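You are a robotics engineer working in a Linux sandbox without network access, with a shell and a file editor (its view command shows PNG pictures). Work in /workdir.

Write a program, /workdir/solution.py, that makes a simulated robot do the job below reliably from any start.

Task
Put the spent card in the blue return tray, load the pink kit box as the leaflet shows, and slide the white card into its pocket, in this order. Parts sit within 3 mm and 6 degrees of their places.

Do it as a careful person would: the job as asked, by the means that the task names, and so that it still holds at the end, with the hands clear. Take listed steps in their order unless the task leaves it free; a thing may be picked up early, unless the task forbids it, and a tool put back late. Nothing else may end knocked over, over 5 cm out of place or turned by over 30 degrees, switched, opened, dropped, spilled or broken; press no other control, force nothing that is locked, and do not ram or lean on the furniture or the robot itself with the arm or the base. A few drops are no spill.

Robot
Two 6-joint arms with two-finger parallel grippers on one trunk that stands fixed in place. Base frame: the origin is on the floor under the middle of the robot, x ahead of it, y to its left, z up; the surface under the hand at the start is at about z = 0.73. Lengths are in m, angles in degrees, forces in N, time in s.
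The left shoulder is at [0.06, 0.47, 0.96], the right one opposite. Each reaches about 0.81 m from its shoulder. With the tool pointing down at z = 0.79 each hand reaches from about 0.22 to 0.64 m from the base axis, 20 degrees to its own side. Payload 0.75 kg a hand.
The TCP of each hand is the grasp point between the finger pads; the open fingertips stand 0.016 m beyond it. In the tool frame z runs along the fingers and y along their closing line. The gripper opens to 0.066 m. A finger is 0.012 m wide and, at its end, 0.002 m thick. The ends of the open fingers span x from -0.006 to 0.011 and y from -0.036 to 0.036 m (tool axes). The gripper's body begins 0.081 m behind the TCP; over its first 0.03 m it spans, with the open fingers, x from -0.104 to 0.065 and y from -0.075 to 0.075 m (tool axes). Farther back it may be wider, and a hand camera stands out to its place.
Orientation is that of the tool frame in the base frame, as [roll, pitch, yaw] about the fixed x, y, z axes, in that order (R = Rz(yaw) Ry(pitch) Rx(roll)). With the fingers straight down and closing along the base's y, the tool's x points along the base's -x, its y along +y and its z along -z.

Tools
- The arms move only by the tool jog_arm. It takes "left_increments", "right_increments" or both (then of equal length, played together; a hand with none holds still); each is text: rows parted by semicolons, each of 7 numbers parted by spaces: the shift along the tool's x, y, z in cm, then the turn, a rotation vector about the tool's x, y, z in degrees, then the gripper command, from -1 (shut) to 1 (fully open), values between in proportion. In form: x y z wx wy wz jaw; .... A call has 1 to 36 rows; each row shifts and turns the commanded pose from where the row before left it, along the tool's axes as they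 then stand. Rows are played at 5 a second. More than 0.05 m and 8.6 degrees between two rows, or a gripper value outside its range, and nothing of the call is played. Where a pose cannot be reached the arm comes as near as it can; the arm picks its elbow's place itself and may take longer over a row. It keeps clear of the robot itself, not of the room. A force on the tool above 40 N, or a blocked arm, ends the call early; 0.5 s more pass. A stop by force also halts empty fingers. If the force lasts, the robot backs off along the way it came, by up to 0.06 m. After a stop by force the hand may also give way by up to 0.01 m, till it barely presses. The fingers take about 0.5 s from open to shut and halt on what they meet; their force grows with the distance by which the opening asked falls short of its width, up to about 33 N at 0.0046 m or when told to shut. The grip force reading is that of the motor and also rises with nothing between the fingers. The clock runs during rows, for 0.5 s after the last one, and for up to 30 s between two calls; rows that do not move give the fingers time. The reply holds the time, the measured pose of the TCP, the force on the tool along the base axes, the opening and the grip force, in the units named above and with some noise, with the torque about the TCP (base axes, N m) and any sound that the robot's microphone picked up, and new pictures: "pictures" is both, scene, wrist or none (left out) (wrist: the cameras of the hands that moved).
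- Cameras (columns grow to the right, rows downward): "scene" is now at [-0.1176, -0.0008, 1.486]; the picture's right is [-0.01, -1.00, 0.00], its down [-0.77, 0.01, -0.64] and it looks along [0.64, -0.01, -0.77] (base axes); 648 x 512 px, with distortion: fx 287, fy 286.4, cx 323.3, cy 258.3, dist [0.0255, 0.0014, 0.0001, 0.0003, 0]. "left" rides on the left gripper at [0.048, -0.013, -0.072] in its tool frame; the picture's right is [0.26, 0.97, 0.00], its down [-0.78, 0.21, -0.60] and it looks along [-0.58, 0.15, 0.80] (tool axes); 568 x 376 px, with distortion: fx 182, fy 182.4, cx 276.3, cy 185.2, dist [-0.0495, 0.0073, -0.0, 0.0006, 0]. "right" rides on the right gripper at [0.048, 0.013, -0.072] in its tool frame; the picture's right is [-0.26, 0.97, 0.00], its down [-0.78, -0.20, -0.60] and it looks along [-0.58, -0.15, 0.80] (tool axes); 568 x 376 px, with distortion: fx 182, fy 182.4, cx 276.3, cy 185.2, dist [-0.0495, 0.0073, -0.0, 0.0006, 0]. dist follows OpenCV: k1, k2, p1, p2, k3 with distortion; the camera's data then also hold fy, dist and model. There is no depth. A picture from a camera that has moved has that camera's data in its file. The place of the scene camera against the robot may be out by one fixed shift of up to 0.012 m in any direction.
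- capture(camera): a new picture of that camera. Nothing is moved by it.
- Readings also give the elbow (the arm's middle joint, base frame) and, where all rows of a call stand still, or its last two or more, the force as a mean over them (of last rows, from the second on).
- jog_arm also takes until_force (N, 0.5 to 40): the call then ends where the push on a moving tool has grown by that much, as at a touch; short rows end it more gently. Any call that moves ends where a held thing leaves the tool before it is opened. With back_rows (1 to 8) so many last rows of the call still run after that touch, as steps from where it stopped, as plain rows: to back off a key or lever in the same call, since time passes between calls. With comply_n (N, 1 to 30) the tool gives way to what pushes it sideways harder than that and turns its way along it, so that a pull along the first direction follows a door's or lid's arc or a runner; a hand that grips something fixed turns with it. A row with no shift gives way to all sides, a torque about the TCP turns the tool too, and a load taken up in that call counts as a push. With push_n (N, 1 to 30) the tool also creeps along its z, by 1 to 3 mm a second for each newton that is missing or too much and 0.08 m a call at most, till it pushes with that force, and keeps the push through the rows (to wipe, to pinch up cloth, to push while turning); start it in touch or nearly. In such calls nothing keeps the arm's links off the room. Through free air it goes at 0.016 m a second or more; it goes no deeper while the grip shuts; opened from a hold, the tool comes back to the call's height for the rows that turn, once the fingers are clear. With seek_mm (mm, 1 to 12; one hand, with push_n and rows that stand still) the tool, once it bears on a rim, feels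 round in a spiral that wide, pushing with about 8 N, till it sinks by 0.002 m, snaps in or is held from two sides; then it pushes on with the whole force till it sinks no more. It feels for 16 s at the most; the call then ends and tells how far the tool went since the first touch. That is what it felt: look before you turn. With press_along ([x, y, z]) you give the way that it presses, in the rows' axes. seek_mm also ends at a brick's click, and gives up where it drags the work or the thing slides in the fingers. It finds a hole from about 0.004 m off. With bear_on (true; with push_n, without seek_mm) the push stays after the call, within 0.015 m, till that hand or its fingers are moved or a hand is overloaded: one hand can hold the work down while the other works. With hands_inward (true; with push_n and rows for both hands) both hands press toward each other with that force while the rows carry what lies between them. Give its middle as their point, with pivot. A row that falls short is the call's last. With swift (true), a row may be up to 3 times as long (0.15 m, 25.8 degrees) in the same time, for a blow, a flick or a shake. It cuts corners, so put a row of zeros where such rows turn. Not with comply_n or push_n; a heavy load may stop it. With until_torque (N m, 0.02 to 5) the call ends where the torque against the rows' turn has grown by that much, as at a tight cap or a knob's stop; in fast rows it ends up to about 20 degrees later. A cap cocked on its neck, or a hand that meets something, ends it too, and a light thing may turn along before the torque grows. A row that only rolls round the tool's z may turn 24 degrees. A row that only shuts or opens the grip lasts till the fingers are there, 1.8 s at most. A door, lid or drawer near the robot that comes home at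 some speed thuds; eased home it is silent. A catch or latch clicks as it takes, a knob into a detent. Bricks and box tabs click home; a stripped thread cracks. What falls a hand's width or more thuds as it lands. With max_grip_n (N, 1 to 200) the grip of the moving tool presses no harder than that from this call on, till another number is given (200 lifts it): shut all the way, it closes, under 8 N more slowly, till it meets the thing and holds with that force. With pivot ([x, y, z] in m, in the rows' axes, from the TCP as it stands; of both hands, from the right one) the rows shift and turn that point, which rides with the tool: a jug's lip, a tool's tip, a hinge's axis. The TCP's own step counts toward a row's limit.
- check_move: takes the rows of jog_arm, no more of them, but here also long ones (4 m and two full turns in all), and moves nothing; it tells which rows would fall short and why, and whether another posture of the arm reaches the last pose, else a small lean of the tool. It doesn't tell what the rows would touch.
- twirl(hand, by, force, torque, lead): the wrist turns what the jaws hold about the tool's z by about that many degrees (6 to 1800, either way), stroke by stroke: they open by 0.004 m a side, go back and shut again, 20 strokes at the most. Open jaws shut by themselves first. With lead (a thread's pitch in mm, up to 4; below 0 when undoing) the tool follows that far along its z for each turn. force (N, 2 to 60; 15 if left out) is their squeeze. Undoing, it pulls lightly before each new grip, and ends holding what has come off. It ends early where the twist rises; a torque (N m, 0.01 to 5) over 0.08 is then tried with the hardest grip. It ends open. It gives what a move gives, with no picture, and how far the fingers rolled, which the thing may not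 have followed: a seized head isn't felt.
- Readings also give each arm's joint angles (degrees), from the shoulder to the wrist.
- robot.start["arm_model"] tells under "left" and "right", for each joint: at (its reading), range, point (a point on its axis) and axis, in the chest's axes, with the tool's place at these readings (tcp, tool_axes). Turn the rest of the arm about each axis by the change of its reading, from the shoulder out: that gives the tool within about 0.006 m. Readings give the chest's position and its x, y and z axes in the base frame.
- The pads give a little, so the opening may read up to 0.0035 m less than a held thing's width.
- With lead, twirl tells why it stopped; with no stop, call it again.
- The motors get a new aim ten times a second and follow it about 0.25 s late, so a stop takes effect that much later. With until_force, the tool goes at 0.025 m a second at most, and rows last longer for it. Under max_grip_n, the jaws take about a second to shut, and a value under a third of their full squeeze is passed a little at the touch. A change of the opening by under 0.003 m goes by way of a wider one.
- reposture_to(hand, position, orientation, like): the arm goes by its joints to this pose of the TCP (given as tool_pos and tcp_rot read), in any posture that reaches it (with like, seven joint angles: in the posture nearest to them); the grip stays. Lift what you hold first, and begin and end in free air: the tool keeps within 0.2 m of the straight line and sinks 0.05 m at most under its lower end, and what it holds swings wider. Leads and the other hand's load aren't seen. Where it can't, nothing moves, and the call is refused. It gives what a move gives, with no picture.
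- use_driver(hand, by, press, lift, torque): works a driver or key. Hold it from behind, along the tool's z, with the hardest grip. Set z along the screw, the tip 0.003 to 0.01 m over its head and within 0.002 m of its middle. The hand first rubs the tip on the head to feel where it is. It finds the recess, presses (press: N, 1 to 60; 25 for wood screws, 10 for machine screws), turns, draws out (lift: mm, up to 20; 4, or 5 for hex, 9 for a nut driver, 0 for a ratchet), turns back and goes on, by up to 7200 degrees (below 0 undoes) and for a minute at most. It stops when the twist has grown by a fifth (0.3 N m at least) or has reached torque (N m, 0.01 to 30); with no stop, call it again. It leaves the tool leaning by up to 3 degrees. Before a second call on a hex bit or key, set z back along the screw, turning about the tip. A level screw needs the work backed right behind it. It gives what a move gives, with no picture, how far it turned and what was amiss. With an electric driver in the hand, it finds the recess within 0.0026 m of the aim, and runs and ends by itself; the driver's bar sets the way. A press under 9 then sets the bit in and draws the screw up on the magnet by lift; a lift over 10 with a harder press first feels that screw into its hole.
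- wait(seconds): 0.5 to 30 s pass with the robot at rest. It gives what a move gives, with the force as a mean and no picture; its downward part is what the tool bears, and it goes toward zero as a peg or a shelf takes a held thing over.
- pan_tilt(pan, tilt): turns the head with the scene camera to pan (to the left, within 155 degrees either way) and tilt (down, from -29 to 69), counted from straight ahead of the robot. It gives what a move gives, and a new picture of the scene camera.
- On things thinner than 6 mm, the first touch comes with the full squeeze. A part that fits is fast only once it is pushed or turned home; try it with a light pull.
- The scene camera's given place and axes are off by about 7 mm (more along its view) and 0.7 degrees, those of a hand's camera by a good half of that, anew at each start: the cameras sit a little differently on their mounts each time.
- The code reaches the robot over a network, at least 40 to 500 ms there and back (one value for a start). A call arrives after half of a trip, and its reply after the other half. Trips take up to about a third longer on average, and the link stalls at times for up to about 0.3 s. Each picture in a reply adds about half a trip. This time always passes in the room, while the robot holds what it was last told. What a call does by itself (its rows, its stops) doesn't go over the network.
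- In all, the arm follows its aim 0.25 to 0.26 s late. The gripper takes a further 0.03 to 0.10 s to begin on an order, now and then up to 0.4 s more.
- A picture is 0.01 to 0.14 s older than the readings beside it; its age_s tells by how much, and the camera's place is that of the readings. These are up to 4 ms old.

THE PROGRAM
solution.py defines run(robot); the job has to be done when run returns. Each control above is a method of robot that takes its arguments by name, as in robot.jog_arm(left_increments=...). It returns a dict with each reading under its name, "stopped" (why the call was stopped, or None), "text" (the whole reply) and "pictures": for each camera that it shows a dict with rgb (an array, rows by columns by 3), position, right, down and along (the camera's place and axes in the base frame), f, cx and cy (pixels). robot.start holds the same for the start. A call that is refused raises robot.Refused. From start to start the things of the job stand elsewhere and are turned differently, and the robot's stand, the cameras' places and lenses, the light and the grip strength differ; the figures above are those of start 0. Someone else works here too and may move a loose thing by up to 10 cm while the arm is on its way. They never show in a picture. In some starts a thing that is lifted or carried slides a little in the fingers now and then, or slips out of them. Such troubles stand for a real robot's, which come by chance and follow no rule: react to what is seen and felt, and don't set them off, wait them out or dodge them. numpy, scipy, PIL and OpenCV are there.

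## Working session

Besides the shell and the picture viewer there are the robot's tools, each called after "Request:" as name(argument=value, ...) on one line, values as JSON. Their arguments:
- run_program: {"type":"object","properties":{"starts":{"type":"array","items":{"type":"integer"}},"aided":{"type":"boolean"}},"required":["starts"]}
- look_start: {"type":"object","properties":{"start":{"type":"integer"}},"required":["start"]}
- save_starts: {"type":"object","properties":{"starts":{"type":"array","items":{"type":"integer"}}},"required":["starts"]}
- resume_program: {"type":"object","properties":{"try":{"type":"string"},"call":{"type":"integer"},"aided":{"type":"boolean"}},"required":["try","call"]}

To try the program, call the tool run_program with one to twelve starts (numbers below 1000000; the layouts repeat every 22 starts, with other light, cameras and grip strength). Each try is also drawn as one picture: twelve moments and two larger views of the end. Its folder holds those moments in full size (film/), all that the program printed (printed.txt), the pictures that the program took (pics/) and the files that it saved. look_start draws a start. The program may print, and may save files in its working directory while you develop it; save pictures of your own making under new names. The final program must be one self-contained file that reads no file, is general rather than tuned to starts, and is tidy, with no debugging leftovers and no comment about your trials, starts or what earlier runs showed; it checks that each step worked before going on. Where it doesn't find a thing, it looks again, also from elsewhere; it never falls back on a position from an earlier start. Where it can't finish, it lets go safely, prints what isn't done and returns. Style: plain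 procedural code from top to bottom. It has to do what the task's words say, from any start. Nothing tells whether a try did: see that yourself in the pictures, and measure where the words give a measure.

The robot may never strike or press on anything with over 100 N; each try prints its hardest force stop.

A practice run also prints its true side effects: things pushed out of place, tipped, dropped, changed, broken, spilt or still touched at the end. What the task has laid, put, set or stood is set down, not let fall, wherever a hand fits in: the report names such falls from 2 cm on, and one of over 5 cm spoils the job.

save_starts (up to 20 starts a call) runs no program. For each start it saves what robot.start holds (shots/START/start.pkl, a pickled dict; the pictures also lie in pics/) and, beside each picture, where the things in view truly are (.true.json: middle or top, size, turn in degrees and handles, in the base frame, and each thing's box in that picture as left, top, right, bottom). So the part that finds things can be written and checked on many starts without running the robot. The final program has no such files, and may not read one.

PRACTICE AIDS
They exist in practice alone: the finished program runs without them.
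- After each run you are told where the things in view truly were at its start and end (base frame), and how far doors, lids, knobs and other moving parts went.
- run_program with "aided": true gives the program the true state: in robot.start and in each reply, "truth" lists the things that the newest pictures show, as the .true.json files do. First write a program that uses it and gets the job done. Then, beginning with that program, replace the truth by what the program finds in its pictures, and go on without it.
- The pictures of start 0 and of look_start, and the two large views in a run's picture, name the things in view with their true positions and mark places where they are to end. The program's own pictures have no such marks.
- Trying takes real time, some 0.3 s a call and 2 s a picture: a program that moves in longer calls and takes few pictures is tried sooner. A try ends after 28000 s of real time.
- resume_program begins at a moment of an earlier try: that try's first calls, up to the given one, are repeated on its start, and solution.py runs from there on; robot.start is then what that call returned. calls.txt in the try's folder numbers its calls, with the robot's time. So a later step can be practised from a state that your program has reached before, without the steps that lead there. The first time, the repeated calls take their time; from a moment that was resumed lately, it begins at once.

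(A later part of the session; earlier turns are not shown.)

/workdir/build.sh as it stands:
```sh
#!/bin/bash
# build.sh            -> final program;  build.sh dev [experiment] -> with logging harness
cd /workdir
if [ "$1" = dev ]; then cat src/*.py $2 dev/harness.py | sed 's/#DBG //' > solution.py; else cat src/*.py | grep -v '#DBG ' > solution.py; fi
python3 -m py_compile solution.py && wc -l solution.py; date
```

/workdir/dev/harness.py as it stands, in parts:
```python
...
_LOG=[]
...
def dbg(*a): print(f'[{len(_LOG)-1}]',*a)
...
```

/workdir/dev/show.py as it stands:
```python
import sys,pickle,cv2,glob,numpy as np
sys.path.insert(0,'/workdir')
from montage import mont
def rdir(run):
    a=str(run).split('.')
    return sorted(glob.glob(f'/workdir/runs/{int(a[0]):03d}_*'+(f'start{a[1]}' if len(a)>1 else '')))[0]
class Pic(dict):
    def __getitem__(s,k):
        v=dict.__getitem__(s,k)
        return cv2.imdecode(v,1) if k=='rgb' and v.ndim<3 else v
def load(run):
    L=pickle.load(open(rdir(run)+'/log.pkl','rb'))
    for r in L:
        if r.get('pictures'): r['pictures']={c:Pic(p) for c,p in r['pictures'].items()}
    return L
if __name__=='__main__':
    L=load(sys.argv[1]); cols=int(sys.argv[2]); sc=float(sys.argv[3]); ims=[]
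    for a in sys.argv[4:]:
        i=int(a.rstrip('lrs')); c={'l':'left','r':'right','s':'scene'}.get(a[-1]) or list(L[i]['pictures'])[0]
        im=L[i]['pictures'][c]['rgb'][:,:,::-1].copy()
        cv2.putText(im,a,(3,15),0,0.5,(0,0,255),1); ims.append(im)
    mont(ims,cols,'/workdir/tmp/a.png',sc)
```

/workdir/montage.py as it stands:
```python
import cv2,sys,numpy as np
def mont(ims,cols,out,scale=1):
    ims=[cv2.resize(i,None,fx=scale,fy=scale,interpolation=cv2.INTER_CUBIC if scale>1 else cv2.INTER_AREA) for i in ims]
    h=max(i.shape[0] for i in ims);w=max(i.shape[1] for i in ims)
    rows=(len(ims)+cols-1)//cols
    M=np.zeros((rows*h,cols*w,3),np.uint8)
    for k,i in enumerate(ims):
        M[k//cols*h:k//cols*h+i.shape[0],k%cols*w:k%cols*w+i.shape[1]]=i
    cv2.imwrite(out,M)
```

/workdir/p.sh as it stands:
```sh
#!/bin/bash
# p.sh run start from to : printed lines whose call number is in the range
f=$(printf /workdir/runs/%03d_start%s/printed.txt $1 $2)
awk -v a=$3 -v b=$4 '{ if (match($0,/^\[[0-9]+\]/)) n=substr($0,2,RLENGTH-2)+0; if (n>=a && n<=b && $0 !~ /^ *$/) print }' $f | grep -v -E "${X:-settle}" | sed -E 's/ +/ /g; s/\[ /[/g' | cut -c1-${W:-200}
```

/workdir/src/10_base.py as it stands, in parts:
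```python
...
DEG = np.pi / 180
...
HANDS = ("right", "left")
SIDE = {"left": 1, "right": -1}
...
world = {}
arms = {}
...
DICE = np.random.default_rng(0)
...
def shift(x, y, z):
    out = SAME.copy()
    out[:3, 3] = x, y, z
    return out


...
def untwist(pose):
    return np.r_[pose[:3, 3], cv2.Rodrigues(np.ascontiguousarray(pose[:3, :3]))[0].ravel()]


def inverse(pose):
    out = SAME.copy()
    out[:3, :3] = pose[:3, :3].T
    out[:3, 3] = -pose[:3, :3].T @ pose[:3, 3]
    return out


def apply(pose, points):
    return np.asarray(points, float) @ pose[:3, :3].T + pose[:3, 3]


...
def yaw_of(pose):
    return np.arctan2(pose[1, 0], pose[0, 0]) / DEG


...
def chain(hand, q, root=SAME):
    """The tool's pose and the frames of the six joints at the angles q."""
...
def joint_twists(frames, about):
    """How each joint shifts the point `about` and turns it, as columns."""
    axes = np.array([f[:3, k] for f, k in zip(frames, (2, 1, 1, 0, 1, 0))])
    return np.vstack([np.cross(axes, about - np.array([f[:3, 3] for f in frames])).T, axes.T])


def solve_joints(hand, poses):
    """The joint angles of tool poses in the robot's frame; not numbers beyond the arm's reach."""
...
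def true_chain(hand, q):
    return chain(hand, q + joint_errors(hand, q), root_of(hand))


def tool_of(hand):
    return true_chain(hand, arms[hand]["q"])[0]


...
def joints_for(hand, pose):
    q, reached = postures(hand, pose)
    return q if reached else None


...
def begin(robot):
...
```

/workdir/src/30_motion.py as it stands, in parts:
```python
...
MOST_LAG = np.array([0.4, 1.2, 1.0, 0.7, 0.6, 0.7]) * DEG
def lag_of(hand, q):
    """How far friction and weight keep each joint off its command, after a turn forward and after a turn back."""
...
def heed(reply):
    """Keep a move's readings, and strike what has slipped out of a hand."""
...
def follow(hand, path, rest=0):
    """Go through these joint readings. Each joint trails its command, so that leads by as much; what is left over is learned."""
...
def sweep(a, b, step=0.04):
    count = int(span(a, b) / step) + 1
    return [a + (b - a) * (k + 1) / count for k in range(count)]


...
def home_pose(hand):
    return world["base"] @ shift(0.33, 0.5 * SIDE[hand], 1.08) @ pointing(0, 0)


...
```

```bash
cd /workdir; W=170 ./p.sh 18 44 225 380
```

```text
[226] locate stopper (-121.5 -393.9 4.9 | yaw 17.8 lean 0.0) moved [-5.06 5.13 0.87 0.01 0.02 1.67] 113 0.88 0.71 ('nobox', 0) 
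[228] locate stopper (-121.3 -393.8 4.9 | yaw 17.8 lean 0.1) moved [0.18 0.02 -0.03 0.02 0.02 0. ] 226 0.83 0.69 ('nobox', 0) 
[233] locate stopper (-119.4 -391.8 26.7 | yaw 17.9 lean 2.6) moved [0.42 1.4 -1.31 -2.62 0.16 0.17] 92 0.88 0.84 ('nobox', 0) w 22.4
[233] PLAN stopper (-119.4 -391.8 26.7 | yaw 17.9 lean 2.6) -2.6 right carry [-0.49 -2.25 22.41] (63.5 -3.1 126.4 | yaw -150.5 lean 124.2) -> goal (70.0 0.0 97.0 | yaw 0.
[235] locate stopper (71.4 -0.3 126.4 | yaw -60.8 lean 1.3) moved [0.1 0.57 -0.39 -0.28 0.25 -0.36] 92 0.82 0.78 (96, 0.79) w 22.4
[236] stage 0 [-2.37 0.24 -5.04] [11.7, 10.8, -5.8] el 50 lag [-0.4 -0.14 0.77 0.79]
[237] locate stopper (67.0 -0.1 111.5 | yaw -60.1 lean 0.2) moved [-0.13 -0.31 0.13 0.27 0.09 -0.28] 92 0.91 0.74 (103, 0.87) w 22.4
[239] stage 1 [-0.3 0.99 -0.33] [-0.4, -0.1, 0.3] el 49 lag [-0.33 -0.13 0.56 0.68]
[240] locate stopper (69.8 1.2 112.1 | yaw -60.1 lean 0.3) moved [0.05 0.13 0.02 0.37 -0.16 -0.11] 92 0.78 0.75 (99, 0.88) w 22.4
[243] stage 2 [0.16 -0.67 1.07] [-4.5, -5.3, 2.5] el 49 lag [-0.5 0. 0.72 0.63]
[244] locate stopper (69.7 -1.4 97.0 | yaw -59.5 lean 2.8) moved [0.14 -0.69 0.41 2.37 -0.7 -0.11] 60 0.72 0.70 (80, 0.83) w 22.4
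[247] locate stopper (69.1 -1.2 97.9 | yaw -60.1 lean 1.7) moved [0.58 -1.4 0.88 1.59 -0.48 -0.09] 83 0.87 0.67 (118, 0.75) 
[247] truth [([69, -1, 97], -90.0, 0), ([-93, -230, 0], 169.0, 0), ([-233, -468, 0], 5.0, 0)]
[247] PLAN stopper (-231.9 -473.0 3.0 | yaw 37.3 lean 0.0) -6.3 right take [0. 0. 21.5] (-225.6 -475.6 29.6 | yaw 157.3 lean 148.0) -> goal (0.0 0.0 97.0 | yaw 0.0 lean 0
[249] locate stopper (-231.1 -470.7 2.2 | yaw 40.3 lean 0.0) moved [1.94 1.32 -0.74 0. 0.01 3.01] 85 0.80 0.74 ('nobox', 0) 
[251] locate stopper (-231.2 -470.8 1.1 | yaw 40.6 lean 0.0) moved [-0.09 0.02 -1.07 -0. 0.03 0.34] 169 0.78 0.75 ('nobox', 0) 
[255] locate stopper (-228.0 -471.4 23.2 | yaw 41.0 lean 0.6) moved [0.18 -1.44 -1. 0.45 0.08 0.14] 51 0.76 0.74 ('nobox', 0) w 26.1
[255] PLAN stopper (-228.0 -471.4 23.2 | yaw 41.0 lean 0.6) -4.2 right carry [-0.3 1.75 21.96] (-2.0 -4.7 124.2 | yaw 60.0 lean 148.4) -> goal (0.0 0.0 97.0 | yaw 0.0 lea
[258] locate stopper (0.9 -2.0 129.6 | yaw -59.6 lean 1.2) moved [-0.32 -0.53 -1.22 0.72 1.12 -0.23] 49 0.90 0.79 (121, 0.83) w 26.1
[259] stage 0 [0.07 0.23 1.67] [-12.6, -10.8, -2.2] el 32 lag [-0.46 -0.16 0.37 0.72]
[260] locate stopper (-0.3 0.4 117.7 | yaw -60.0 lean 0.2) moved [-0.13 -0.12 0.01 -0.19 0.21 0.12] 51 0.88 0.76 (97, 0.78) w 26.1
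[261] stage 1 [-1.84 -0.44 -1.4 ] [-3.0, -2.3, -5.2] el 32 lag [-0.41 0.23 -0.28 0.39]
[262] locate stopper (-1.8 0.3 111.9 | yaw -60.4 lean 1.0) moved [-0.58 0.12 0.04 0.24 1.03 -0.76] 47 0.76 0.76 (90, 0.77) w 26.1
[268] stage 2 [1.25 1.23 5.94] [3.7, 1.7, 14.9] el 32 lag [-0.91 -0.35 1. 1. ]
[269] locate stopper (-0.3 0.3 102.7 | yaw -60.2 lean 0.4) moved [0.18 -1.6 0.49 -0.82 -0.2 -0.17] 48 0.85 0.75 (85, 0.77) w 26.1
[269] SNAG 0.006728965926047756
[270] stage 1 [-3.81 -1.92 -7.38] [0.0, 1.7, -4.2] el 32 lag [-0.84 0.15 1. 1. ]
[271] locate stopper (-3.2 -0.7 105.2 | yaw -59.8 lean 1.2) moved [-0.81 0.92 0.18 1.77 1.49 0.22] 51 0.77 0.71 (80, 0.73) w 26.1
[277] stage 2 [2.87 1.89 6.89] [4.6, 4.5, 12.8] el 28 lag [-0.18 0.82 0.26 -0.16]
[278] locate stopper (2.4 1.4 103.0 | yaw -59.8 lean 2.0) moved [-0.02 0.1 0.26 0.85 0.31 0.38] 47 0.91 0.73 (86, 0.77) w 26.1
[278] SNAG 0.006962847045669074
[280] stage 1 [-1.49 -0.95 -9.47] [6.2, 5.2, 5.0] el 19 lag [0.03 0.84 0.76 -0.49]
[281] locate stopper (0.0 0.0 102.2 | yaw -59.9 lean 0.9) moved [-0.88 1.32 -0.36 -0.59 -0.06 -0.06] 48 0.77 0.76 (85, 0.77) w 26.1
[287] stage 2 [2.96 1.57 7.35] [8.6, 5.7, 9.0] el 26 lag [0.48 -0.48 1. 0.75]
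[288] locate stopper (4.4 2.4 103.1 | yaw -60.2 lean 1.8) moved [-0.65 0.39 -0.51 0.49 0.6 -0.15] 48 0.76 0.69 (85, 0.75) w 26.1
[288] SNAG 0.007117428288785921
[289] stage 1 [-0.28 -1.03 1.06] [-8.5, -7.4, -2.4] el 24 lag [-0.34 -0.58 1. 1. ]
[290] locate stopper (-1.8 -1.0 113.3 | yaw -60.1 lean 0.3) moved [-0.15 0.11 -0.23 0.19 0.28 0.08] 54 0.71 0.71 (103, 0.78) w 26.1
[296] stage 2 [0.32 3.31 3.86] [-3.4, -2.7, 7.5] el 21 lag [-1.04 -1.2 1. 1. ]
[297] locate stopper (0.2 6.6 99.1 | yaw -60.1 lean 0.4) moved [-2.21 3.17 -0.78 -0.77 -0.11 -0.21] 53 0.87 0.71 (79, 0.75) w 26.1
[300] locate stopper (2.6 6.9 96.9 | yaw -60.5 lean 4.4) moved [-4.72 5.69 -0.11 -3.84 -2.04 -0.53] 63 0.74 0.56 (147, 0.72) 
Setback: the stopper is not seated.
[300] SETBACK 606.5
[300] truth [([70, 0, 97], -90.0, 0), ([-93, -230, 0], 169.0, 0), ([1, 3, 97], -119.0, 26)]
[300] PLAN stopper (2.6 6.9 96.9 | yaw -60.5 lean 4.4) -6.6 right take [0. 0. 27.] (2.2 7.1 132.1 | yaw -130.1 lean 145.3) -> goal (0.0 0.0 97.0 | yaw 0.0 lean 0.0)
[302] locate stopper (7.0 5.0 101.4 | yaw -67.4 lean 8.5) moved [4. 2.58 4.54 6.05 -5.83 -6.97] 91 0.64 0.54 (159, 0.81) 
[302] PLAN stopper (7.0 5.0 101.4 | yaw -67.4 lean 8.5) -4.3 right take [-0. 0. 21.5] (2.4 6.1 130.7 | yaw -120.8 lean 141.8) -> goal (0.0 0.0 97.0 | yaw 0.0 lean 0.0)
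[304] locate stopper (7.2 6.5 102.2 | yaw -74.8 lean 8.4) moved [-1.22 0.83 0.91 4.13 4.07 -7.7 ] 86 0.56 0.56 (161, 0.83) 
[304] PLAN stopper (7.2 6.5 102.2 | yaw -74.8 lean 8.4) -3.4 right take [0. 0. 21.5] (1.4 6.3 131.5 | yaw -151.2 lean 140.7) -> goal (0.0 0.0 97.0 | yaw 0.0 lean 0.0)
[306] locate stopper (3.6 -2.7 99.3 | yaw -79.7 lean 20.8) moved [7.83 -6.28 -2.47 9.78 -8.07 -3.13] 74 0.56 0.47 (181, 0.85) 
[306] PLAN stopper (-92.3 -228.6 1.7 | yaw 14.9 lean 0.0) -6.0 right take [-2.37 -0.86 23.93] (-91.8 -234.7 33.4 | yaw -85.1 lean 134.0) -> goal (0.0 0.0 97.0 | yaw 0.0 l
[308] locate stopper (-94.7 -229.1 0.4 | yaw 20.2 lean 0.0) moved [-2.39 0.11 -1.32 0.01 0. 5.27] 110 0.89 0.72 ('nobox', 0) 
[310] locate stopper (-94.7 -229.2 0.2 | yaw 20.6 lean 0.0) moved [-0.1 -0.07 -0.22 0.02 0. 0.41] 221 0.82 0.72 ('nobox', 0) 
[314] locate stopper (-92.8 -229.0 23.6 | yaw 20.2 lean 0.9) moved [-2.25 -0.13 0.29 -0.09 1.23 -0.4 ] 91 0.86 0.75 ('nobox', 0) w 22.4
[314] PLAN stopper (-92.8 -229.0 23.6 | yaw 20.2 lean 0.9) -0.7 right carry [-0.82 -1.81 24.07] (-5.5 -1.3 128.8 | yaw -158.7 lean 133.8) -> goal (0.0 0.0 97.0 | yaw 0.0 
[317] locate stopper (0.8 -2.7 131.1 | yaw -59.9 lean 0.5) moved [0.15 0.16 -0.09 -0.14 -0.47 0.58] 87 0.80 0.75 (137, 0.8) w 21.9
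[319] stage 0 [3.58 -0.11 13.07] [-3.7, -8.0, 11.3] el 56 lag [-0.41 -0.12 0.3 0.55]
[320] locate stopper (3.7 -0.1 130.0 | yaw -60.6 lean 1.0) moved [-0.09 0.1 0. -0.07 0.19 -0.26] 78 0.81 0.74 (137, 0.82) w 21.9
[326] stage 1 [4.5 0.19 17.02] [1.4, -1.7, 14.9] el 57 lag [-1.2 -0.5 0.02 0.41]
[327] locate stopper (4.0 -0.2 129.8 | yaw -60.2 lean 0.8) moved [0.08 -0.44 0.09 -0.63 -0.22 -0.03] 80 0.84 0.71 (134, 0.8) w 22.3
[333] stage 2 [8.42 2.47 33.23] [-5.3, -12.9, 16.9] el 57 lag [-1.2 -1.02 -0.37 0.22]
[334] locate stopper (7.7 1.8 129.0 | yaw -59.1 lean 0.0) moved [0.23 -0.76 -0.1 -2.94 -0.33 0.9 ] 82 0.75 0.72 (132, 0.79) w 22.6
[334] SNAG 0.03300554798227073
[336] stage 1 [6.06 -2.69 14.8 ] [6.0, -0.1, 15.0] el 61 lag [-1.2 -1.02 -0.37 0.22]
[337] locate stopper (4.7 -3.0 127.4 | yaw -60.4 lean 6.0) moved [-0.56 -1.29 -0.14 -6.75 2.34 0.44] 87 0.72 0.77 (142, 0.81) w 22.6
[343] stage 2 [11. -1.43 31.31] [-2.0, -10.7, 20.9] el 66 lag [-1.2 -1.2 -0.94 -0.61]
[344] locate stopper (10.7 -2.0 127.6 | yaw -60.3 lean 1.2) moved [0.57 -0.03 0.8 -2.9 0.15 0.53] 65 0.81 0.67 (136, 0.79) w 22.5
[344] SNAG 0.03156676382478271
[346] stage 1 [6.79 -5.1 14.47] [-0.4, -10.8, 15.8] el 68 lag [-1.2 -1.2 -0.94 -0.61]
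[347] locate stopper (7.6 -5.4 126.8 | yaw -60.7 lean 1.3) moved [-0.19 -0.82 -0.27 -1.94 0.55 0.26] 66 0.87 0.73 (127, 0.75) w 22.5
[353] stage 2 [9.39 -3.9 30.49] [-1.6, -12.3, 22.4] el 70 lag [-1.2 -1.2 -0.87 -0.61]
[354] locate stopper (10.5 -4.3 126.8 | yaw -60.2 lean 1.4) moved [-0.1 -0.67 0.24 -1.69 0.09 0.67] 66 0.89 0.76 (106, 0.65) w 22.5
[354] SNAG 0.030804902123194505
[356] stage 1 [11.26 -7.18 16.91] [10.5, 7.9, 4.2] el 70 lag [-1.2 -1.2 -0.87 -0.61]
[357] locate stopper (7.6 -6.9 128.7 | yaw -60.6 lean 3.0) moved [-1.02 -1.81 -0.76 -3.92 1.01 0.66] 76 0.81 0.77 (111, 0.67) w 22.5
[363] stage 2 [9.85 1.34 52.46] [-6.0, -11.1, 12.1] el 71 lag [-1.2 -1.2 -0.84 -0.86]
[364] locate stopper (7.7 1.2 147.9 | yaw -60.3 lean 3.9) moved [-0.35 -0.68 -0.55 -2.36 1.58 0.31] 92 0.78 0.75 (123, 0.78) w 22.5
[364] SNAG 0.05192147653201665
[366] stage 1 [9.28 -0.83 41.58] [-6.9, -10.7, 11.4] el 71 lag [-1.2 -1.2 -0.84 -0.86]
[367] locate stopper (9.2 0.7 154.3 | yaw -60.2 lean 3.4) moved [-0.07 -0.04 0.01 -0.12 0.3 0.35] 92 0.82 0.78 (142, 0.85) w 22.5
Setback: the right arm stopped in row 12 (right hand): the arm was blocked (hand on something outside); the commanded pose is now the measured one.
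[372] SETBACK 759.2
[372] truth [([69, 1, 97], -90.0, 0), ([7, 1, 154], 89.0, 11), ([-2, 10, 90], -130.0, 68)]
[374] locate stopper (9.9 0.7 156.9 | yaw -60.8 lean 4.5) moved [-0.02 0.03 -0.03 0.08 0.26 0.22] 92 0.83 0.74 (148, 0.91) w 22.5
[374] PLAN stopper (9.9 0.7 156.9 | yaw -60.8 lean 4.5) -20.2 right carry [-2. -5.09 23.32] (-3.8 -11.4 125.8 | yaw -100.2 lean 109.6) -> goal (0.0 0.0 97.0 | yaw 0.0 lea
[375] reset right False
[378] locate stopper (0.7 -2.4 130.8 | yaw -0.0 lean 0.8) moved [-0.16 -1.18 -0.17 -0.15 -0.2 0.4 ] 91 0.78 0.57 (88, 0.72) w 22.5
[380] stage 0 [1.83 1.77 17.44] [-5.8, -2.8, 6.5] el 69 lag [-1.04 -0.87 -0.28 -0.45]
```

```bash
cd /workdir; cat > dev/e12.py <<'E'

def steer_q(hand, goal, points, joints):
    q = arms[hand]["q"].copy()
    for _ in range(3):
        tool, frames = true_chain(hand, q)
        at = apply(tool, points)
        slope = np.vstack([joint_twists(frames, p)[:3] for p in at] + [0.01 * joint_twists(frames, at[0])[3:]])[:, joints]
        miss = np.r_[(apply(goal, points) - at).ravel(), 0.01 * untwist(goal @ inverse(tool))[3:]]
        q[joints] += np.linalg.lstsq(slope, miss, rcond=None)[0]
    return q

def jog_or_rep(hand, q, mode):
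    arm, robot = arms[hand], world["robot"]
    if mode == 'jog':
        return follow(hand, sweep(arm["q"], q, 0.005), rest=1)
    command = solve_joints(hand, arm["command"])
    way = np.where(np.abs(q - arm["q"]) > 0.07 * DEG, np.sign(q - arm["q"]), 0)
    c = np.where(way != 0, q - np.where(way > 0, *lag_of(hand, q)), command)
    arm["command"] = pose = chain(hand, c)[0]
    angles = [np.arctan2(pose[2, 1], pose[2, 2]) / DEG, np.arcsin(-pose[2, 0]) / DEG, yaw_of(pose)]
    like = c / DEG
    like[[0, 3, 5]] *= -SIDE[hand]
    heed(robot.reposture_to(hand=hand, position=pose[:3, 3].tolist(), orientation=np.array(angles).tolist(), like=np.insert(like, 2, 0).tolist()))
    shares = np.where([way > 0, way < 0], [0.6, 0.8, 0.7, 0.6, 0.6, 0.6], [0.45, 0.1, 0.35, 0.45, 0.45, 0.45])
    arm["lag"] = np.clip(arm["lag"] + shares * (arm["q"] - q) * (way != 0), -MOST_LAG, MOST_LAG)

def run(robot):
    begin(robot)
    for hand in HANDS:
        follow(hand, sweep(arms[hand]["q"], joints_for(hand, home_pose(hand))), rest=1)
    hand = "right"
    foot = np.array([[0, 0, 0.028]])
    for centre in ((-5, 30, 62, 5, 60, 10), (-5, 43, 42, 5, 55, 10), (-5, 50, 30, 5, 50, 10), (-5, 54, 21, 5, 45, 10)):
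        for mode in ('jog', 'rep') * 3:
            c = np.array(centre) * DEG + DICE.normal(size=6) * DEG * np.array([2, 0.5, 1, 8, 4, 10])
            goal = chain(hand, c)[0]
            follow(hand, sweep(arms[hand]["q"], c - np.array([3, 8, -5, 0, 0, 0]) * DEG) + sweep(c - np.array([3, 8, -5, 0, 0, 0]) * DEG, c - np.array([0, 2.5, 0, 0, 0, 0]) * DEG), rest=2)
            out = []
            for z in (0.018, 0.012, 0.012, 0.006, 0.0, -0.008):
                target = shift(0, 0, z) @ goal
                q = steer_q(hand, target, foot, [1, 3, 4, 5]); q0 = arms[hand]["q"]
                jog_or_rep(hand, q, mode)
                miss = (apply(tool_of(hand), foot) - apply(target, foot))[0] * 1e3
                out.append('%5.1f %5.1f %5.1f' % tuple(miss) + ' e%5.2f' % ((arms[hand]["q"] - q0)[2] / DEG))
                _LOG[-1]['x'] = dict(mode=mode, q0=q0, q=q, got=arms[hand]["q"], miss=miss, z=z)
            dbg(mode, 'el %.0f' % (arms[hand]["q"][2] / DEG), ' | '.join(out), 'rot', untwist(inverse(target) @ tool_of(hand))[3:] / DEG)
E
./build.sh dev dev/e12.py
```

```text
1975 solution.py
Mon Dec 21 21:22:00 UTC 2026
```

Request:
run_program(starts=[44,63])

```text
start 44: the program ran to its end; ended at 266 s after 174 calls; force stops 0; side effects: none; picture: runs/020_start44/film.png
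truly, at the start (base frame, m): spent card middle [0.418, 0.0, 0.907], turned -90.0 degrees; blue return tray top [0.713, -0.406, 0.733], turned -120.0 degrees; divider middle [0.481, 0.429, 0.786], turned -94.0 degrees; divider middle [0.478, 0.38, 0.786], turned -94.0 degrees; flanged pin middle [0.416, -0.317, 0.759], turned 167.0 degrees; flanged pin middle [0.411, -0.538, 0.755], turned -26.0 degrees; flanged pin middle [0.519, -0.343, 0.759], turned 34.0 degrees; hex stopper middle [0.451, -0.393, 0.751], turned -12.0 degrees; hex stopper middle [0.477, -0.23, 0.747], turned 169.0 degrees; hex stopper middle [0.337, -0.468, 0.747], turned 5.0 degrees; bump stop middle [0.351, -0.205, 0.753], turned 24.0 degrees; bump stop middle [0.325, -0.342, 0.753], turned 66.0 degrees; order card middle [0.474, 0.329, 0.775], turned -4.0 degrees; kit box middle [0.564, 0.0, 0.844], turned -90.0 degrees
truly, at the end (base frame, m): spent card middle [0.418, 0.0, 0.907], turned -90.0 degrees; blue return tray top [0.713, -0.406, 0.733], turned -120.0 degrees; divider middle [0.481, 0.429, 0.786], turned -94.0 degrees; divider middle [0.478, 0.38, 0.786], turned -94.0 degrees; flanged pin middle [0.416, -0.317, 0.759], turned 167.0 degrees; flanged pin middle [0.411, -0.538, 0.755], turned -26.0 degrees; flanged pin middle [0.519, -0.343, 0.759], turned 34.0 degrees; hex stopper middle [0.451, -0.393, 0.751], turned -12.0 degrees; hex stopper middle [0.477, -0.23, 0.747], turned 169.0 degrees; hex stopper middle [0.337, -0.468, 0.747], turned 5.0 degrees; bump stop middle [0.351, -0.205, 0.753], turned 24.0 degrees; bump stop middle [0.325, -0.342, 0.753], turned 66.0 degrees; order card middle [0.474, 0.329, 0.775], turned -4.0 degrees; return tray middle [0.713, -0.406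, 0.752], turned -120.0 degrees; slotted stand middle [0.478, 0.38, 0.745], turned -94.0 degrees

start 63: the program ran to its end; ended at 213 s after 174 calls; force stops 0; side effects: none; picture: runs/020_start63/film.png
truly, at the start (base frame, m): spent card middle [0.468, 0.0, 0.907], turned -90.0 degrees; blue return tray top [0.723, -0.372, 0.733], turned -102.0 degrees; divider middle [0.626, 0.356, 0.786], turned -85.0 degrees; divider middle [0.63, 0.307, 0.786], turned -85.0 degrees; flanged pin middle [0.414, -0.158, 0.755], turned -39.0 degrees; flanged pin middle [0.508, -0.427, 0.759], turned -157.0 degrees; flanged pin middle [0.373, -0.307, 0.755], turned -32.0 degrees; hex stopper middle [0.56, -0.237, 0.747], turned 128.0 degrees; hex stopper middle [0.41, -0.513, 0.747], turned -24.0 degrees; hex stopper middle [0.555, -0.365, 0.751], turned -37.0 degrees; bump stop middle [0.488, -0.305, 0.757], turned 156.0 degrees; bump stop middle [0.476, -0.537, 0.753], turned -4.0 degrees; order card middle [0.635, 0.256, 0.775], turned 5.0 degrees; kit box middle [0.614, 0.0, 0.844], turned -90.0 degrees
truly, at the end (base frame, m): spent card middle [0.468, 0.0, 0.907], turned -90.0 degrees; blue return tray top [0.723, -0.372, 0.733], turned -102.0 degrees; divider middle [0.626, 0.356, 0.786], turned -85.0 degrees; divider middle [0.63, 0.307, 0.786], turned -85.0 degrees; flanged pin middle [0.414, -0.158, 0.755], turned -39.0 degrees; flanged pin middle [0.508, -0.427, 0.759], turned -157.0 degrees; flanged pin middle [0.373, -0.307, 0.755], turned -32.0 degrees; hex stopper middle [0.56, -0.237, 0.747], turned 128.0 degrees; hex stopper middle [0.41, -0.513, 0.747], turned -24.0 degrees; hex stopper middle [0.555, -0.365, 0.751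], turned -37.0 degrees; bump stop middle [0.488, -0.305, 0.757], turned 156.0 degrees; bump stop middle [0.476, -0.537, 0.753], turned -4.0 degrees; order card middle [0.635, 0.256, 0.775], turned 5.0 degrees; return tray middle [0.723, -0.372, 0.752], turned -102.0 degrees
```

```bash
cd /workdir; for s in 44 63; do grep -v '^ *$' runs/020_start$s/printed.txt | cut -c1-200; done
```

```text
[3]   reset right False
[5]   reset left False
[13] jog el 63   0.2  -0.2   0.7 e-0.11 |  -0.4   1.2   0.3 e-0.01 |   0.2   0.6  -1.1 e-0.16 |   0.4  -1.3   2.8 e 0.02 |  -1.0   1.4  -3.6 e 0.02 |   0.1   0.7  -1.4 e-0.03 rot [0.06 0.89 0.21]
[20] rep el 61   0.5   0.9   0.8 e-0.33 |   1.0   0.1   0.5 e-0.10 |   0.9   0.2  -0.2 e-0.07 |  -0.9   0.6  -1.1 e-0.10 |   0.1  -0.0   0.5 e-0.07 |  -0.0  -0.1  -0.5 e-0.04 rot [ 0.26  0.88 -0.11]
[27] jog el 60   1.9  -0.3   2.7 e-0.41 |   0.9   0.7  -0.6 e-0.07 |  -0.9   0.6  -0.4 e-0.19 |   0.7  -0.2   0.4 e-0.09 |   0.7  -0.2  -0.1 e-0.14 |   1.2   0.1   0.6 e-0.01 rot [ 0.33  0.91 -0.24]
[34] rep el 61   0.2   0.7   2.5 e-0.05 |  -0.2  -1.2  -1.4 e-0.02 |  -0.5  -0.2  -0.8 e-0.09 |   0.0   0.3   1.5 e-0.01 |  -0.6   0.6  -3.1 e-0.07 |  -0.1  -0.9   1.9 e-0.02 rot [ 0.94  0.72 -0.11]
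[41] jog el 61  -0.3   0.3   1.3 e-0.03 |   1.7   0.2   4.5 e-0.02 |   2.0  -0.4   0.9 e 0.01 |   1.0   0.5   0.7 e-0.00 |  -0.4   0.5  -2.6 e-0.00 |   0.1   0.4   0.9 e-0.08 rot [ 0.43  0.71 -0.  ]
[48] rep el 61  -0.2  -0.1  -0.4 e-0.29 |   1.4  -0.5   3.7 e-0.03 |   1.8  -0.6   1.5 e-0.03 |  -0.2   0.6  -2.0 e 0.05 |  -0.1  -0.0  -0.6 e 0.01 |  -1.1   0.3  -1.8 e-0.13 rot [ 0.49  1.41 -0.15]
[55] jog el 42   1.0   0.2   3.6 e-0.38 |  -1.4   0.3  -1.9 e 0.35 |  -0.4   0.2  -2.4 e-0.14 |   0.6   0.1   2.6 e 0.28 |  -0.4   0.2  -3.3 e 0.27 |   0.2   0.3   1.3 e-0.06 rot [ 0.39  0.64 -0.31]
[62] rep el 42   2.3   0.7   3.3 e-0.61 |  -0.1   0.8  -1.8 e-0.16 |   0.8   0.9   1.4 e-0.22 |  -0.5  -0.1  -1.4 e-0.03 |   0.0  -0.4  -0.6 e-0.07 |   1.0   0.2   2.7 e-0.09 rot [ 0.13  0.25 -0.09]
[69] jog el 42   0.4  -0.1   3.2 e-0.11 |  -0.2   0.0  -0.8 e 0.16 |   1.8   1.2  -1.0 e-0.23 |  -0.2   0.5   0.2 e 0.01 |   0.0   0.2  -1.5 e 0.20 |  -0.7   0.4   1.4 e-0.07 rot [ 0.41  0.96 -0.09]
[76] rep el 42   0.2   1.5   1.5 e 0.02 |   0.3   0.8   3.4 e 0.07 |  -0.4  -0.7  -5.8 e-0.61 |   0.7   0.2   1.2 e-0.17 |  -0.2   1.3   1.5 e 0.37 |  -0.6  -0.5  -1.0 e 0.04 rot [ 0.27  1.04 -0.3 ]
[83] jog el 44   1.7   1.0   1.4 e-1.20 |  -0.3   1.1   0.4 e 0.14 |   1.1  -0.1   1.3 e-0.01 |  -0.2  -1.1   0.8 e-0.01 |   0.2  -0.1  -0.8 e 0.09 |  -0.4   1.1   2.0 e 0.73 rot [0.24 0.54 0.06]
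[90] rep el 42   1.1   0.8   0.3 e-0.42 |  -0.2   0.0  -0.1 e-0.25 |  -0.3  -1.3  -0.4 e 0.05 |  -0.1   1.5   1.4 e-0.09 |   0.2  -0.8   3.4 e 0.02 |   0.8   0.2   0.1 e 0.01 rot [ 0.4   0.69 -0.11]
[97] jog el 31  -1.4   1.2  -3.3 e 0.67 |  -0.1  -0.3   0.8 e-0.73 |   1.8   0.5  -5.2 e 0.86 |   0.4   0.6   1.3 e-0.11 |   0.0  -0.9   4.1 e 0.49 |   0.4   0.9   2.9 e-0.31 rot [0.23 0.48 0.  ]
[104] rep el 31   0.6   0.4   1.0 e-0.49 |  -0.8  -1.1  -1.6 e 0.12 |   1.2  -0.2   0.1 e-0.04 |  -0.5  -0.0  -0.5 e 0.32 |  -0.1  -0.1  -3.0 e 1.13 |  -0.6   1.1   2.2 e-0.20 rot [0.06 0.42 0.07]
[111] jog el 31   0.6   0.1   1.4 e-0.88 |  -0.5   0.3  -1.5 e 0.24 |   1.5  -1.2  -3.1 e 0.20 |   0.5   0.4   0.7 e 0.21 |  -0.6   0.8   3.6 e 0.03 |  -0.3   0.0  -1.4 e-0.64 rot [ 0.77  0.67 -0.32]
[118] rep el 29  -1.7  -0.1  -1.7 e 1.31 |   0.8   0.1  -4.0 e 0.19 |   0.2   1.2   1.5 e-0.17 |  -0.7   1.5   2.5 e 0.10 |  -0.1   0.2   0.2 e 0.07 |   0.1  -1.1   2.4 e-0.17 rot [ 0.69  0.45 -0.02]
[125] jog el 29  -0.7   1.3  -2.3 e-0.48 |   1.5   0.2  -1.2 e 0.60 |   0.4   0.1   2.4 e-0.40 |   0.2   0.3  -1.8 e 0.19 |   0.6   0.1  -1.1 e 0.33 |  -0.1  -1.2   4.0 e-0.34 rot [0.14 0.16 0.15]
[132] rep el 32  -0.7   0.1   0.9 e-0.42 |   1.0  -0.2   1.5 e-0.49 |  -0.1   0.1  -2.9 e 0.09 |   0.9   0.5   2.0 e 0.11 |   0.7  -0.9   2.5 e-0.00 |  -0.2   0.0  -0.4 e 0.22 rot [ 0.44  0.6  -0.13]
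[139] jog el 21   0.4   1.0   0.8 e-0.40 |   1.8  -1.9 -20.8 e 0.41 |  -1.3  -0.2  11.3 e 0.09 |  -0.9   1.2  -0.2 e 2.10 |  -0.4   0.9  22.3 e-1.69 |   0.7  -0.4   2.4 e-0.52 rot [ 0.52  0.24 -0.2 ]
[146] rep el 22  -0.8   1.3   6.1 e 0.28 |  -0.0   0.0  -3.1 e 0.40 |   0.1  -0.3   0.0 e-0.29 |  -0.3   0.6  -3.3 e-0.49 |   0.1   0.2  -2.6 e 0.74 |   0.8   0.1   2.4 e-0.16 rot [0.54 0.19 0.01]
[153] jog el 22   0.4   1.4  -1.7 e-1.38 |   0.6  -0.1 -29.1 e 2.87 |   1.2  -0.4   2.9 e-0.61 |  -0.7   0.4   0.2 e 1.08 |  -2.1  -1.2  11.9 e-0.58 |  -1.0   0.2   5.9 e 0.70 rot [ 0.32  0.37 -0.01]
[160] rep el 21  -0.8   0.6  -3.6 e 0.87 |   2.4   0.1 -15.1 e 0.88 |   0.0  -0.0   4.6 e-0.05 |  -1.2  -0.1   5.9 e 0.19 |  -1.6  -0.3   7.0 e-0.94 |  -0.4   0.8   1.9 e 0.53 rot [-0.29  0.89  0.28]
[167] jog el 21   3.7  -0.3  -0.5 e-2.04 |  -1.6   1.0  -0.1 e-1.68 |   0.8  -1.0 -22.0 e 2.28 |   1.4  -0.0   1.8 e-1.46 |  -1.0   0.7   0.9 e 0.49 |   0.6   0.4   1.9 e-0.40 rot [0.06 0.46 0.07]
[174] rep el 20  -0.4   0.7   4.7 e-0.95 |   0.9  -1.0  -1.6 e 1.02 |  -1.0   0.4   8.0 e-1.58 |   0.1   0.3  -8.0 e-0.52 |   0.7  -0.4   0.2 e 0.31 |  -0.1   0.3   2.8 e 0.50 rot [ 0.36  0.69 -0.16]
cpu 0.796744982 wall 368.14858984947205 calls 175 pics 5
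[3]   reset right False
[5]   reset left False
[13] jog el 63   1.3   1.1   1.6 e-0.29 |   0.5   1.4   1.7 e-0.16 |   0.2  -1.2   0.5 e-0.02 |  -0.4  -0.9  -0.5 e-0.01 |  -0.1  -0.1   0.9 e-0.03 |  -0.4   0.6  -1.1 e-0.01 rot [ 0.54  0.86 -0.13]
[20] rep el 61   0.6   1.4   0.5 e-0.40 |   0.7   0.3   0.2 e-0.11 |   0.6  -0.2  -0.7 e-0.07 |   0.6  -1.3   3.3 e 0.00 |   0.1   0.1   0.1 e-0.01 |  -0.6  -0.0  -0.2 e-0.01 rot [0.51 1.07 0.05]
[27] jog el 60  -0.2   0.3   1.4 e 0.02 |  -0.7  -0.1  -0.7 e-0.00 |   0.5  -1.5   0.4 e-0.02 |   0.4   0.2   1.6 e-0.04 |  -0.3   1.1  -0.7 e 0.03 |  -0.9  -0.8  -1.5 e-0.26 rot [0.54 1.52 0.08]
[34] rep el 62   0.1   0.1   1.2 e-0.48 |   0.9   0.1   4.4 e 0.01 |  -0.2  -0.5  -4.0 e-0.32 |   1.2   0.3   2.8 e 0.02 |  -0.3   0.2  -0.5 e 0.11 |   0.1  -0.1   0.4 e-0.03 rot [ 0.45  0.73 -0.05]
[41] jog el 61   0.9   0.5   2.0 e-0.08 |   0.6  -0.3   1.1 e-0.00 |  -0.2   0.5   0.3 e-0.01 |   0.4   0.7   1.6 e-0.01 |   0.7  -0.1   0.7 e 0.02 |   0.5  -0.3   0.2 e 0.02 rot [ 0.49  0.88 -0.13]
[48] rep el 62   0.1   1.1   0.6 e-0.03 |   0.4   1.0   1.8 e-0.00 |   0.4   0.5   1.6 e 0.00 |   0.0  -1.0   0.9 e 0.01 |  -0.2  -0.1  -1.2 e-0.00 |   0.5  -0.2   1.3 e 0.02 rot [0.43 0.52 0.18]
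[55] jog el 43   0.6  -0.4   1.6 e-0.46 |   0.4  -0.4   0.4 e 0.04 |  -0.5   0.2  -2.9 e-0.01 |   0.2   1.2  -2.2 e-0.08 |  -0.1  -0.3  -0.3 e-0.13 |   0.0   0.3   4.3 e 0.18 rot [0.21 0.3  0.08]
[62] rep el 42   2.2  -0.1   2.9 e-0.94 |   1.1   0.9   0.3 e-0.05 |  -1.0   1.3  -0.8 e-0.34 |   0.1   0.8  -1.2 e-0.30 |   1.3  -0.9  -0.8 e-0.30 |  -0.1   0.3   2.0 e-0.08 rot [0.57 0.6  0.07]
[69] jog el 41   0.2   0.3   1.3 e-0.44 |   0.2  -0.6  -0.7 e-0.20 |   0.7   2.0   3.0 e-0.10 |   0.4   0.3  -1.3 e 0.01 |  -0.8   0.1  -1.1 e 0.01 |   1.3   0.1   5.1 e-0.02 rot [ 0.22  0.2  -0.15]
[76] rep el 42   0.5   0.8   5.1 e-0.03 |  -0.1   0.0   0.9 e 0.03 |  -0.3  -0.9  -2.4 e 0.01 |  -0.7   0.1  -3.1 e-0.20 |   0.0  -0.1   1.6 e-0.12 |  -0.4   0.0   2.8 e 0.14 rot [ 0.3   0.87 -0.17]
[83] jog el 43   0.2   0.5  -0.6 e-0.11 |  -0.4   0.6   0.1 e-0.07 |   0.2   0.5  -0.6 e-0.33 |  -0.1   0.4   1.4 e 0.31 |   0.1  -0.4   0.6 e-0.01 |  -0.3   0.4  -1.8 e 0.02 rot [0.16 1.12 0.04]
[90] rep el 42  -0.0   0.2   5.2 e-0.01 |  -0.4   1.3  -2.5 e 0.10 |   0.7  -1.1   3.0 e-0.08 |   0.4  -0.7   2.4 e 0.06 |   0.2   1.5   0.7 e 0.18 |  -1.3   0.9  -5.7 e 0.04 rot [ 0.4   1.54 -0.12]
[97] jog el 32   0.7   0.5   2.0 e-1.08 |  -0.1  -0.5  -0.7 e 0.10 |   0.8   0.4  -2.5 e-0.11 |   0.5  -0.6   2.2 e 0.09 |   0.2   0.3  -2.3 e-0.22 |  -0.8   0.5  -0.0 e-0.04 rot [ 0.42  0.85 -0.19]
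[104] rep el 30  -0.7   1.0   0.4 e 0.51 |  -0.1  -0.3   2.2 e 0.46 |   0.3   0.4  -2.6 e 0.00 |   0.5  -0.6   0.3 e 0.43 |   0.1  -0.4   1.9 e-0.03 |   0.7   0.3  -0.0 e 0.40 rot [-0.07  0.64 -0.05]
[111] jog el 32  -0.2   0.3  -1.7 e-0.59 |   0.0   0.3   3.6 e-0.13 |  -1.1   0.6  -5.5 e 1.00 |   0.3   0.7   2.4 e-0.08 |  -0.1   0.9  -1.9 e-0.23 |  -0.2  -0.5   0.7 e 0.22 rot [ 0.5   0.24 -0.09]
[118] rep el 29  -0.3   1.3   3.3 e 0.51 |  -0.1  -1.3   0.9 e-0.11 |  -0.0  -0.8  -2.9 e-0.61 |  -0.9   0.7  -6.9 e 0.21 |  -0.7  -0.4  -0.7 e-0.06 |   0.3  -0.6  -2.1 e 0.19 rot [0.74 0.67 0.03]
[125] jog el 28   0.5   0.5   4.5 e 0.12 |   0.6   0.4   0.5 e 0.07 |   0.2  -0.4  -3.1 e-1.09 |   1.1   0.6  -3.2 e-0.00 |  -0.5  -0.2  -6.6 e 0.30 |  -0.3  -0.2   0.9 e 0.09 rot [ 0.32  0.8  -0.08]
[132] rep el 31  -0.7  -0.2   4.4 e 0.04 |  -0.3  -0.3  -2.2 e-0.30 |  -0.2   0.5  -3.7 e 0.29 |   0.8   0.2  -0.6 e 0.49 |   0.3   0.3   4.4 e-0.51 |   0.9  -1.0   5.9 e 0.02 rot [ 0.3  -0.07 -0.05]
[139] jog el 21   0.4   0.3   1.0 e-1.52 |   0.2  -0.7  -7.7 e 1.42 |  -0.1   0.7   9.5 e 0.10 |  -0.7   1.2   8.8 e 0.01 |  -0.2  -0.3  -2.0 e-0.93 |   0.3   0.1  -4.6 e 0.51 rot [ 0.37  1.21 -0.21]
[146] rep el 21  -0.5   0.4   1.0 e-0.11 |   0.4   0.8  -0.8 e-0.53 |  -1.4   1.2   8.9 e-1.16 |  -0.4  -1.1  -5.7 e 2.33 |   1.5  -0.9  -0.1 e-1.92 |  -0.4   1.2  -4.7 e-0.22 rot [ 0.65  1.53 -0.14]
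[153] jog el 21  -0.2   0.1   6.0 e 0.43 |   0.2  -0.1  -2.4 e 0.97 |   0.1   0.7   5.1 e-1.09 |  -0.7  -0.4  -8.1 e 1.19 |   2.3   1.0 -13.1 e 0.40 |   0.8  -0.1   6.0 e-1.10 rot [ 0.09 -0.    0.24]
[160] rep el 21  -0.5   0.2   1.3 e-2.01 |   1.1  -0.2 -16.2 e 1.40 |   1.1  -0.3  -3.0 e 0.03 |  -0.8  -0.1   7.1 e-0.03 |  -2.2   1.0  11.2 e-0.49 |  -0.3  -0.7  -0.8 e 0.77 rot [ 0.36  0.98 -0.12]
[167] jog el 20   1.0  -0.6  -5.9 e 1.58 |  -0.3  -0.7   8.3 e-1.00 |  -0.8   0.5  -0.5 e-0.37 |   1.0  -0.3 -14.8 e 1.65 |   0.7   0.4   9.5 e-1.76 |  -0.3   0.1  -0.7 e 0.60 rot [0.56 0.91 0.17]
[174] rep el 23  -0.7   0.4  -0.3 e 0.51 |   0.7   0.4  -1.7 e 0.51 |   0.9   0.3   4.6 e-1.10 |   0.8   0.2   0.3 e 1.00 |   1.0  -0.2  -0.2 e-1.24 |   0.5  -0.7 -12.5 e 1.21 rot [0.74 1.55 0.25]
cpu 0.7581807549999999 wall 321.4299325942993 calls 175 pics 5
```

```bash
cd /workdir; export OPENBLAS_NUM_THREADS=1; cat > dev/tr7.py <<'E'
import sys; sys.path.insert(0,'/workdir/dev')
from off import *
for run in sys.argv[1:]:
    L=load(run); X=[r['x'] for r in L if 'x' in r]
    for lo,hi in((55,70),(37,50),(26,36)):
        for mode in('jog','rep'):
            Y=[x for x in X if lo<x['q'][2]/DEG<hi and x['mode']==mode and x['z']<0.015]
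            m=np.array([(x['got']-x['q'])/DEG for x in Y]); mm=np.array([x['miss'] for x in Y])
            print(run,lo,mode,'sd joints',np.sqrt((m**2).mean(0)),'mm',np.sqrt((mm**2).mean(0)))
    for x in X[:20]: print(x['mode'],'want',(x['q']-x['q0'])/DEG,'miss',(x['got']-x['q'])/DEG)
E
python3 dev/tr7.py 20.44 20.63 | cut -c1-150 | head -34
```

```text
20.44 55 jog sd joints [0.03 0.16 0.08 0.2  0.3  0.21] mm [0.94 0.72 1.9 ]
20.44 55 rep sd joints [0.02 0.14 0.07 0.14 0.26 0.14] mm [0.8  0.55 1.71]
20.44 37 jog sd joints [0.03 0.19 0.26 0.22 0.27 0.22] mm [0.72 0.62 1.65]
20.44 37 rep sd joints [0.02 0.22 0.22 0.28 0.28 0.26] mm [0.51 0.79 2.29]
20.44 26 jog sd joints [0.02 0.21 0.45 0.21 0.54 0.23] mm [0.8  0.64 2.7 ]
20.44 26 rep sd joints [0.02 0.16 0.35 0.25 0.32 0.19] mm [0.64 0.76 2.13]
jog want [ 0.    0.99  0.    0.29 -0.25 -0.18] miss [ 0.01 -0.   -0.11 -0.09  0.05 -0.32]
jog want [0.   0.59 0.   0.04 0.16 0.32] miss [-0.   -0.03 -0.01  0.36  0.14 -0.32]
jog want [ 0.    0.04  0.   -0.34 -0.12  0.31] miss [ 0.01  0.2  -0.16  0.15  0.14  0.09]
jog want [ 0.    0.43  0.   -0.2   0.12 -0.09] miss [-0.02 -0.25  0.02 -0.31 -0.19  0.09]
jog want [ 0.    0.79  0.    0.36  0.23 -0.18] miss [ 0.04  0.28  0.02  0.23  0.31 -0.22]
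jog want [ 0.    0.45  0.   -0.38 -0.28  0.27] miss [-0.02  0.15 -0.03  0.27  0.04  0.03]
rep want [ 0.    0.98  0.    0.53 -0.54 -0.37] miss [ 0.1   0.1  -0.33 -0.03  0.22  0.27]
rep want [ 0.    0.59  0.   -0.27  0.26 -0.  ] miss [-0.01  0.05 -0.1   0.07 -0.17 -0.2 ]
rep want [ 0.   -0.01  0.   -0.04  0.28  0.17] miss [ 0.06  0.1  -0.07 -0.14 -0.16 -0.17]
rep want [ 0.    0.47  0.   -0.06  0.33  0.37] miss [ 0.02  0.1  -0.1   0.14  0.38  0.23]
rep want [ 0.    0.49  0.   -0.19 -0.19 -0.14] miss [-0.   -0.01 -0.07 -0.01  0.03 -0.06]
rep want [0.   0.76 0.   0.02 0.12 0.1 ] miss [-0.    0.06 -0.04 -0.02  0.04 -0.1 ]
jog want [ 0.    1.12  0.    0.02 -0.42 -0.25] miss [ 0.04  0.07 -0.41 -0.11 -0.19  0.05]
jog want [0.   0.65 0.   0.   0.77 0.04] miss [ 0.02  0.13 -0.07  0.18 -0.14 -0.34]
jog want [ 0.   -0.1   0.   -0.25  0.22  0.4 ] miss [-0.01  0.07 -0.19  0.15  0.5  -0.4 ]
jog want [ 0.    0.55  0.   -0.13 -0.18  0.39] miss [ 0.01  0.05 -0.09 -0.07 -0.12  0.11]
jog want [ 0.    0.53  0.    0.02  0.31 -0.07] miss [-0.    0.12 -0.14 -0.02 -0.06  0.17]
jog want [ 0.    0.67  0.    0.03  0.32 -0.16] miss [ 0.1   0.01 -0.01 -0.23 -0.31 -0.04]
rep want [ 0.    1.13  0.   -0.24  0.19  0.29] miss [ 0.03 -0.18 -0.05  0.12 -0.04 -0.19]
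rep want [ 0.    0.73  0.   -0.24  0.2   0.17] miss [-0.01  0.1  -0.02 -0.36  0.07 -0.07]
20.63 55 jog sd joints [0.03 0.08 0.08 0.23 0.19 0.2 ] mm [0.5  0.79 1.03]
20.63 55 rep sd joints [0.02 0.19 0.09 0.21 0.21 0.13] mm [0.55 0.56 2.07]
20.63 37 jog sd joints [0.01 0.19 0.15 0.23 0.21 0.2 ] mm [0.5  0.7  2.24]
20.63 37 rep sd joints [0.04 0.2  0.17 0.24 0.28 0.22] mm [0.7  0.87 2.41]
20.63 26 jog sd joints [0.01 0.27 0.41 0.17 0.3  0.2 ] mm [0.57 0.5  3.  ]
20.63 26 rep sd joints [0.02 0.23 0.34 0.2  0.39 0.2 ] mm [0.5  0.61 3.17]
jog want [ 0.    0.93  0.    0.04 -0.6  -0.05] miss [ 0.13  0.06 -0.29 -0.04 -0.08  0.05]
jog want [ 0.    0.61  0.   -0.39  0.48  0.25] miss [ 0.01 -0.05 -0.16  0.4   0.04 -0.25]
```

```bash
cd /workdir; export OPENBLAS_NUM_THREADS=1; python3 - <<'E'
import sys; sys.path.insert(0,'dev')
from off import *
L=load('18.44')
for t in L[0]['truth'][:1]+[t for t in L[0]['truth'] if t['name'] in('hex stopper','kit box')][-2:]: print(t)
print([t for t in L[269]['truth'] if t['name'] in('hex stopper',)])
E
cat dev/inhand.py
```

```text
{'name': 'spent card', 'centre': [0.418, 0.0, 0.907], 'size': [0.21, 0.001, 0.074], 'yaw': -90.0, 'tilt': 2, 'foot_top_z': [0.87, 0.944]}
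{'name': 'hex stopper', 'centre': [0.337, -0.468, 0.747], 'size': [0.031, 0.027, 0.034], 'yaw': 5.0, 'tilt': 0, 'foot_top_z': [0.73, 0.764]}
{'name': 'kit box', 'centre': [0.564, 0.0, 0.844], 'size': [0.396, 0.308, 0.148], 'yaw': -90.0, 'tilt': 0, 'foot_top_z': [0.77, 0.917]}
[{'name': 'hex stopper', 'centre': [0.639, -0.001, 0.844], 'size': [0.031, 0.027, 0.034], 'yaw': -90.0, 'tilt': 0, 'foot_top_z': [0.827, 0.861]}, {'name': 'hex stopper', 'centre': [0.477, -0.23, 0.747], 'size': [0.031, 0.027, 0.034], 'yaw': 169.0, 'tilt': 0, 'foot_top_z': [0.73, 0.764]}, {'name': 'hex stopper', 'centre': [0.571, -0.001, 0.852], 'size': [0.031, 0.027, 0.034], 'yaw': -119.0, 'tilt': 4, 'foot_top_z': [0.834, 0.87]}]
import sys; sys.path.insert(0,'/workdir/dev')
from off import *
NAMES={'pin':'flanged pin','stopper':'hex stopper','white card':'order card'}
def origin(L):
    T0=L[0].get('truth0') or L[0]['truth']; c=[t for t in T0 if t['name']=='spent card'][0]; return np.array(c['centre'])*[1,1,0]+[.152,0,.73]
if __name__=='__main__':
  for run in sys.argv[1:]:
    L=load(run); B=origin(L); print(run); last=None
    for i,r in enumerate(L):
        if r['call']!='jog_arm' or not r.get('truth'): continue
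        held=[t for t in r['things'] if t['at']=='hand']
        if not held: continue
        state(L,i); t=[t for t in S.things if t['at']=='hand'][0]; tool=tool_of(t['hand']); m=middle_of(t)
        c=[np.array(x['centre'])-B for x in r['truth'] if x['name']==NAMES.get(t['kind'],t['kind']) and 'centre' in x]
        if not c: continue
        c=min(c,key=lambda p:np.linalg.norm(p-m)); P=pose_of(t)
        if np.linalg.norm(c-m)>0.06: continue
        pad=P[:3,:3].T@(apply(tool,PAD)-c); e=P[:3,:3].T@(c-m)
        if last is None or np.abs(np.r_[pad,e]-last).max()>0.002:
            print(' ',i,'%.0fs'%r['t'],t['kind'],t['hand'][0],r['tag'][5:40],'pad-centre',(pad*1e3).round().astype(int),'true-est',(e*1e3).round().astype(int),r['stopped'] or '')
            last=np.r_[pad,e]
```

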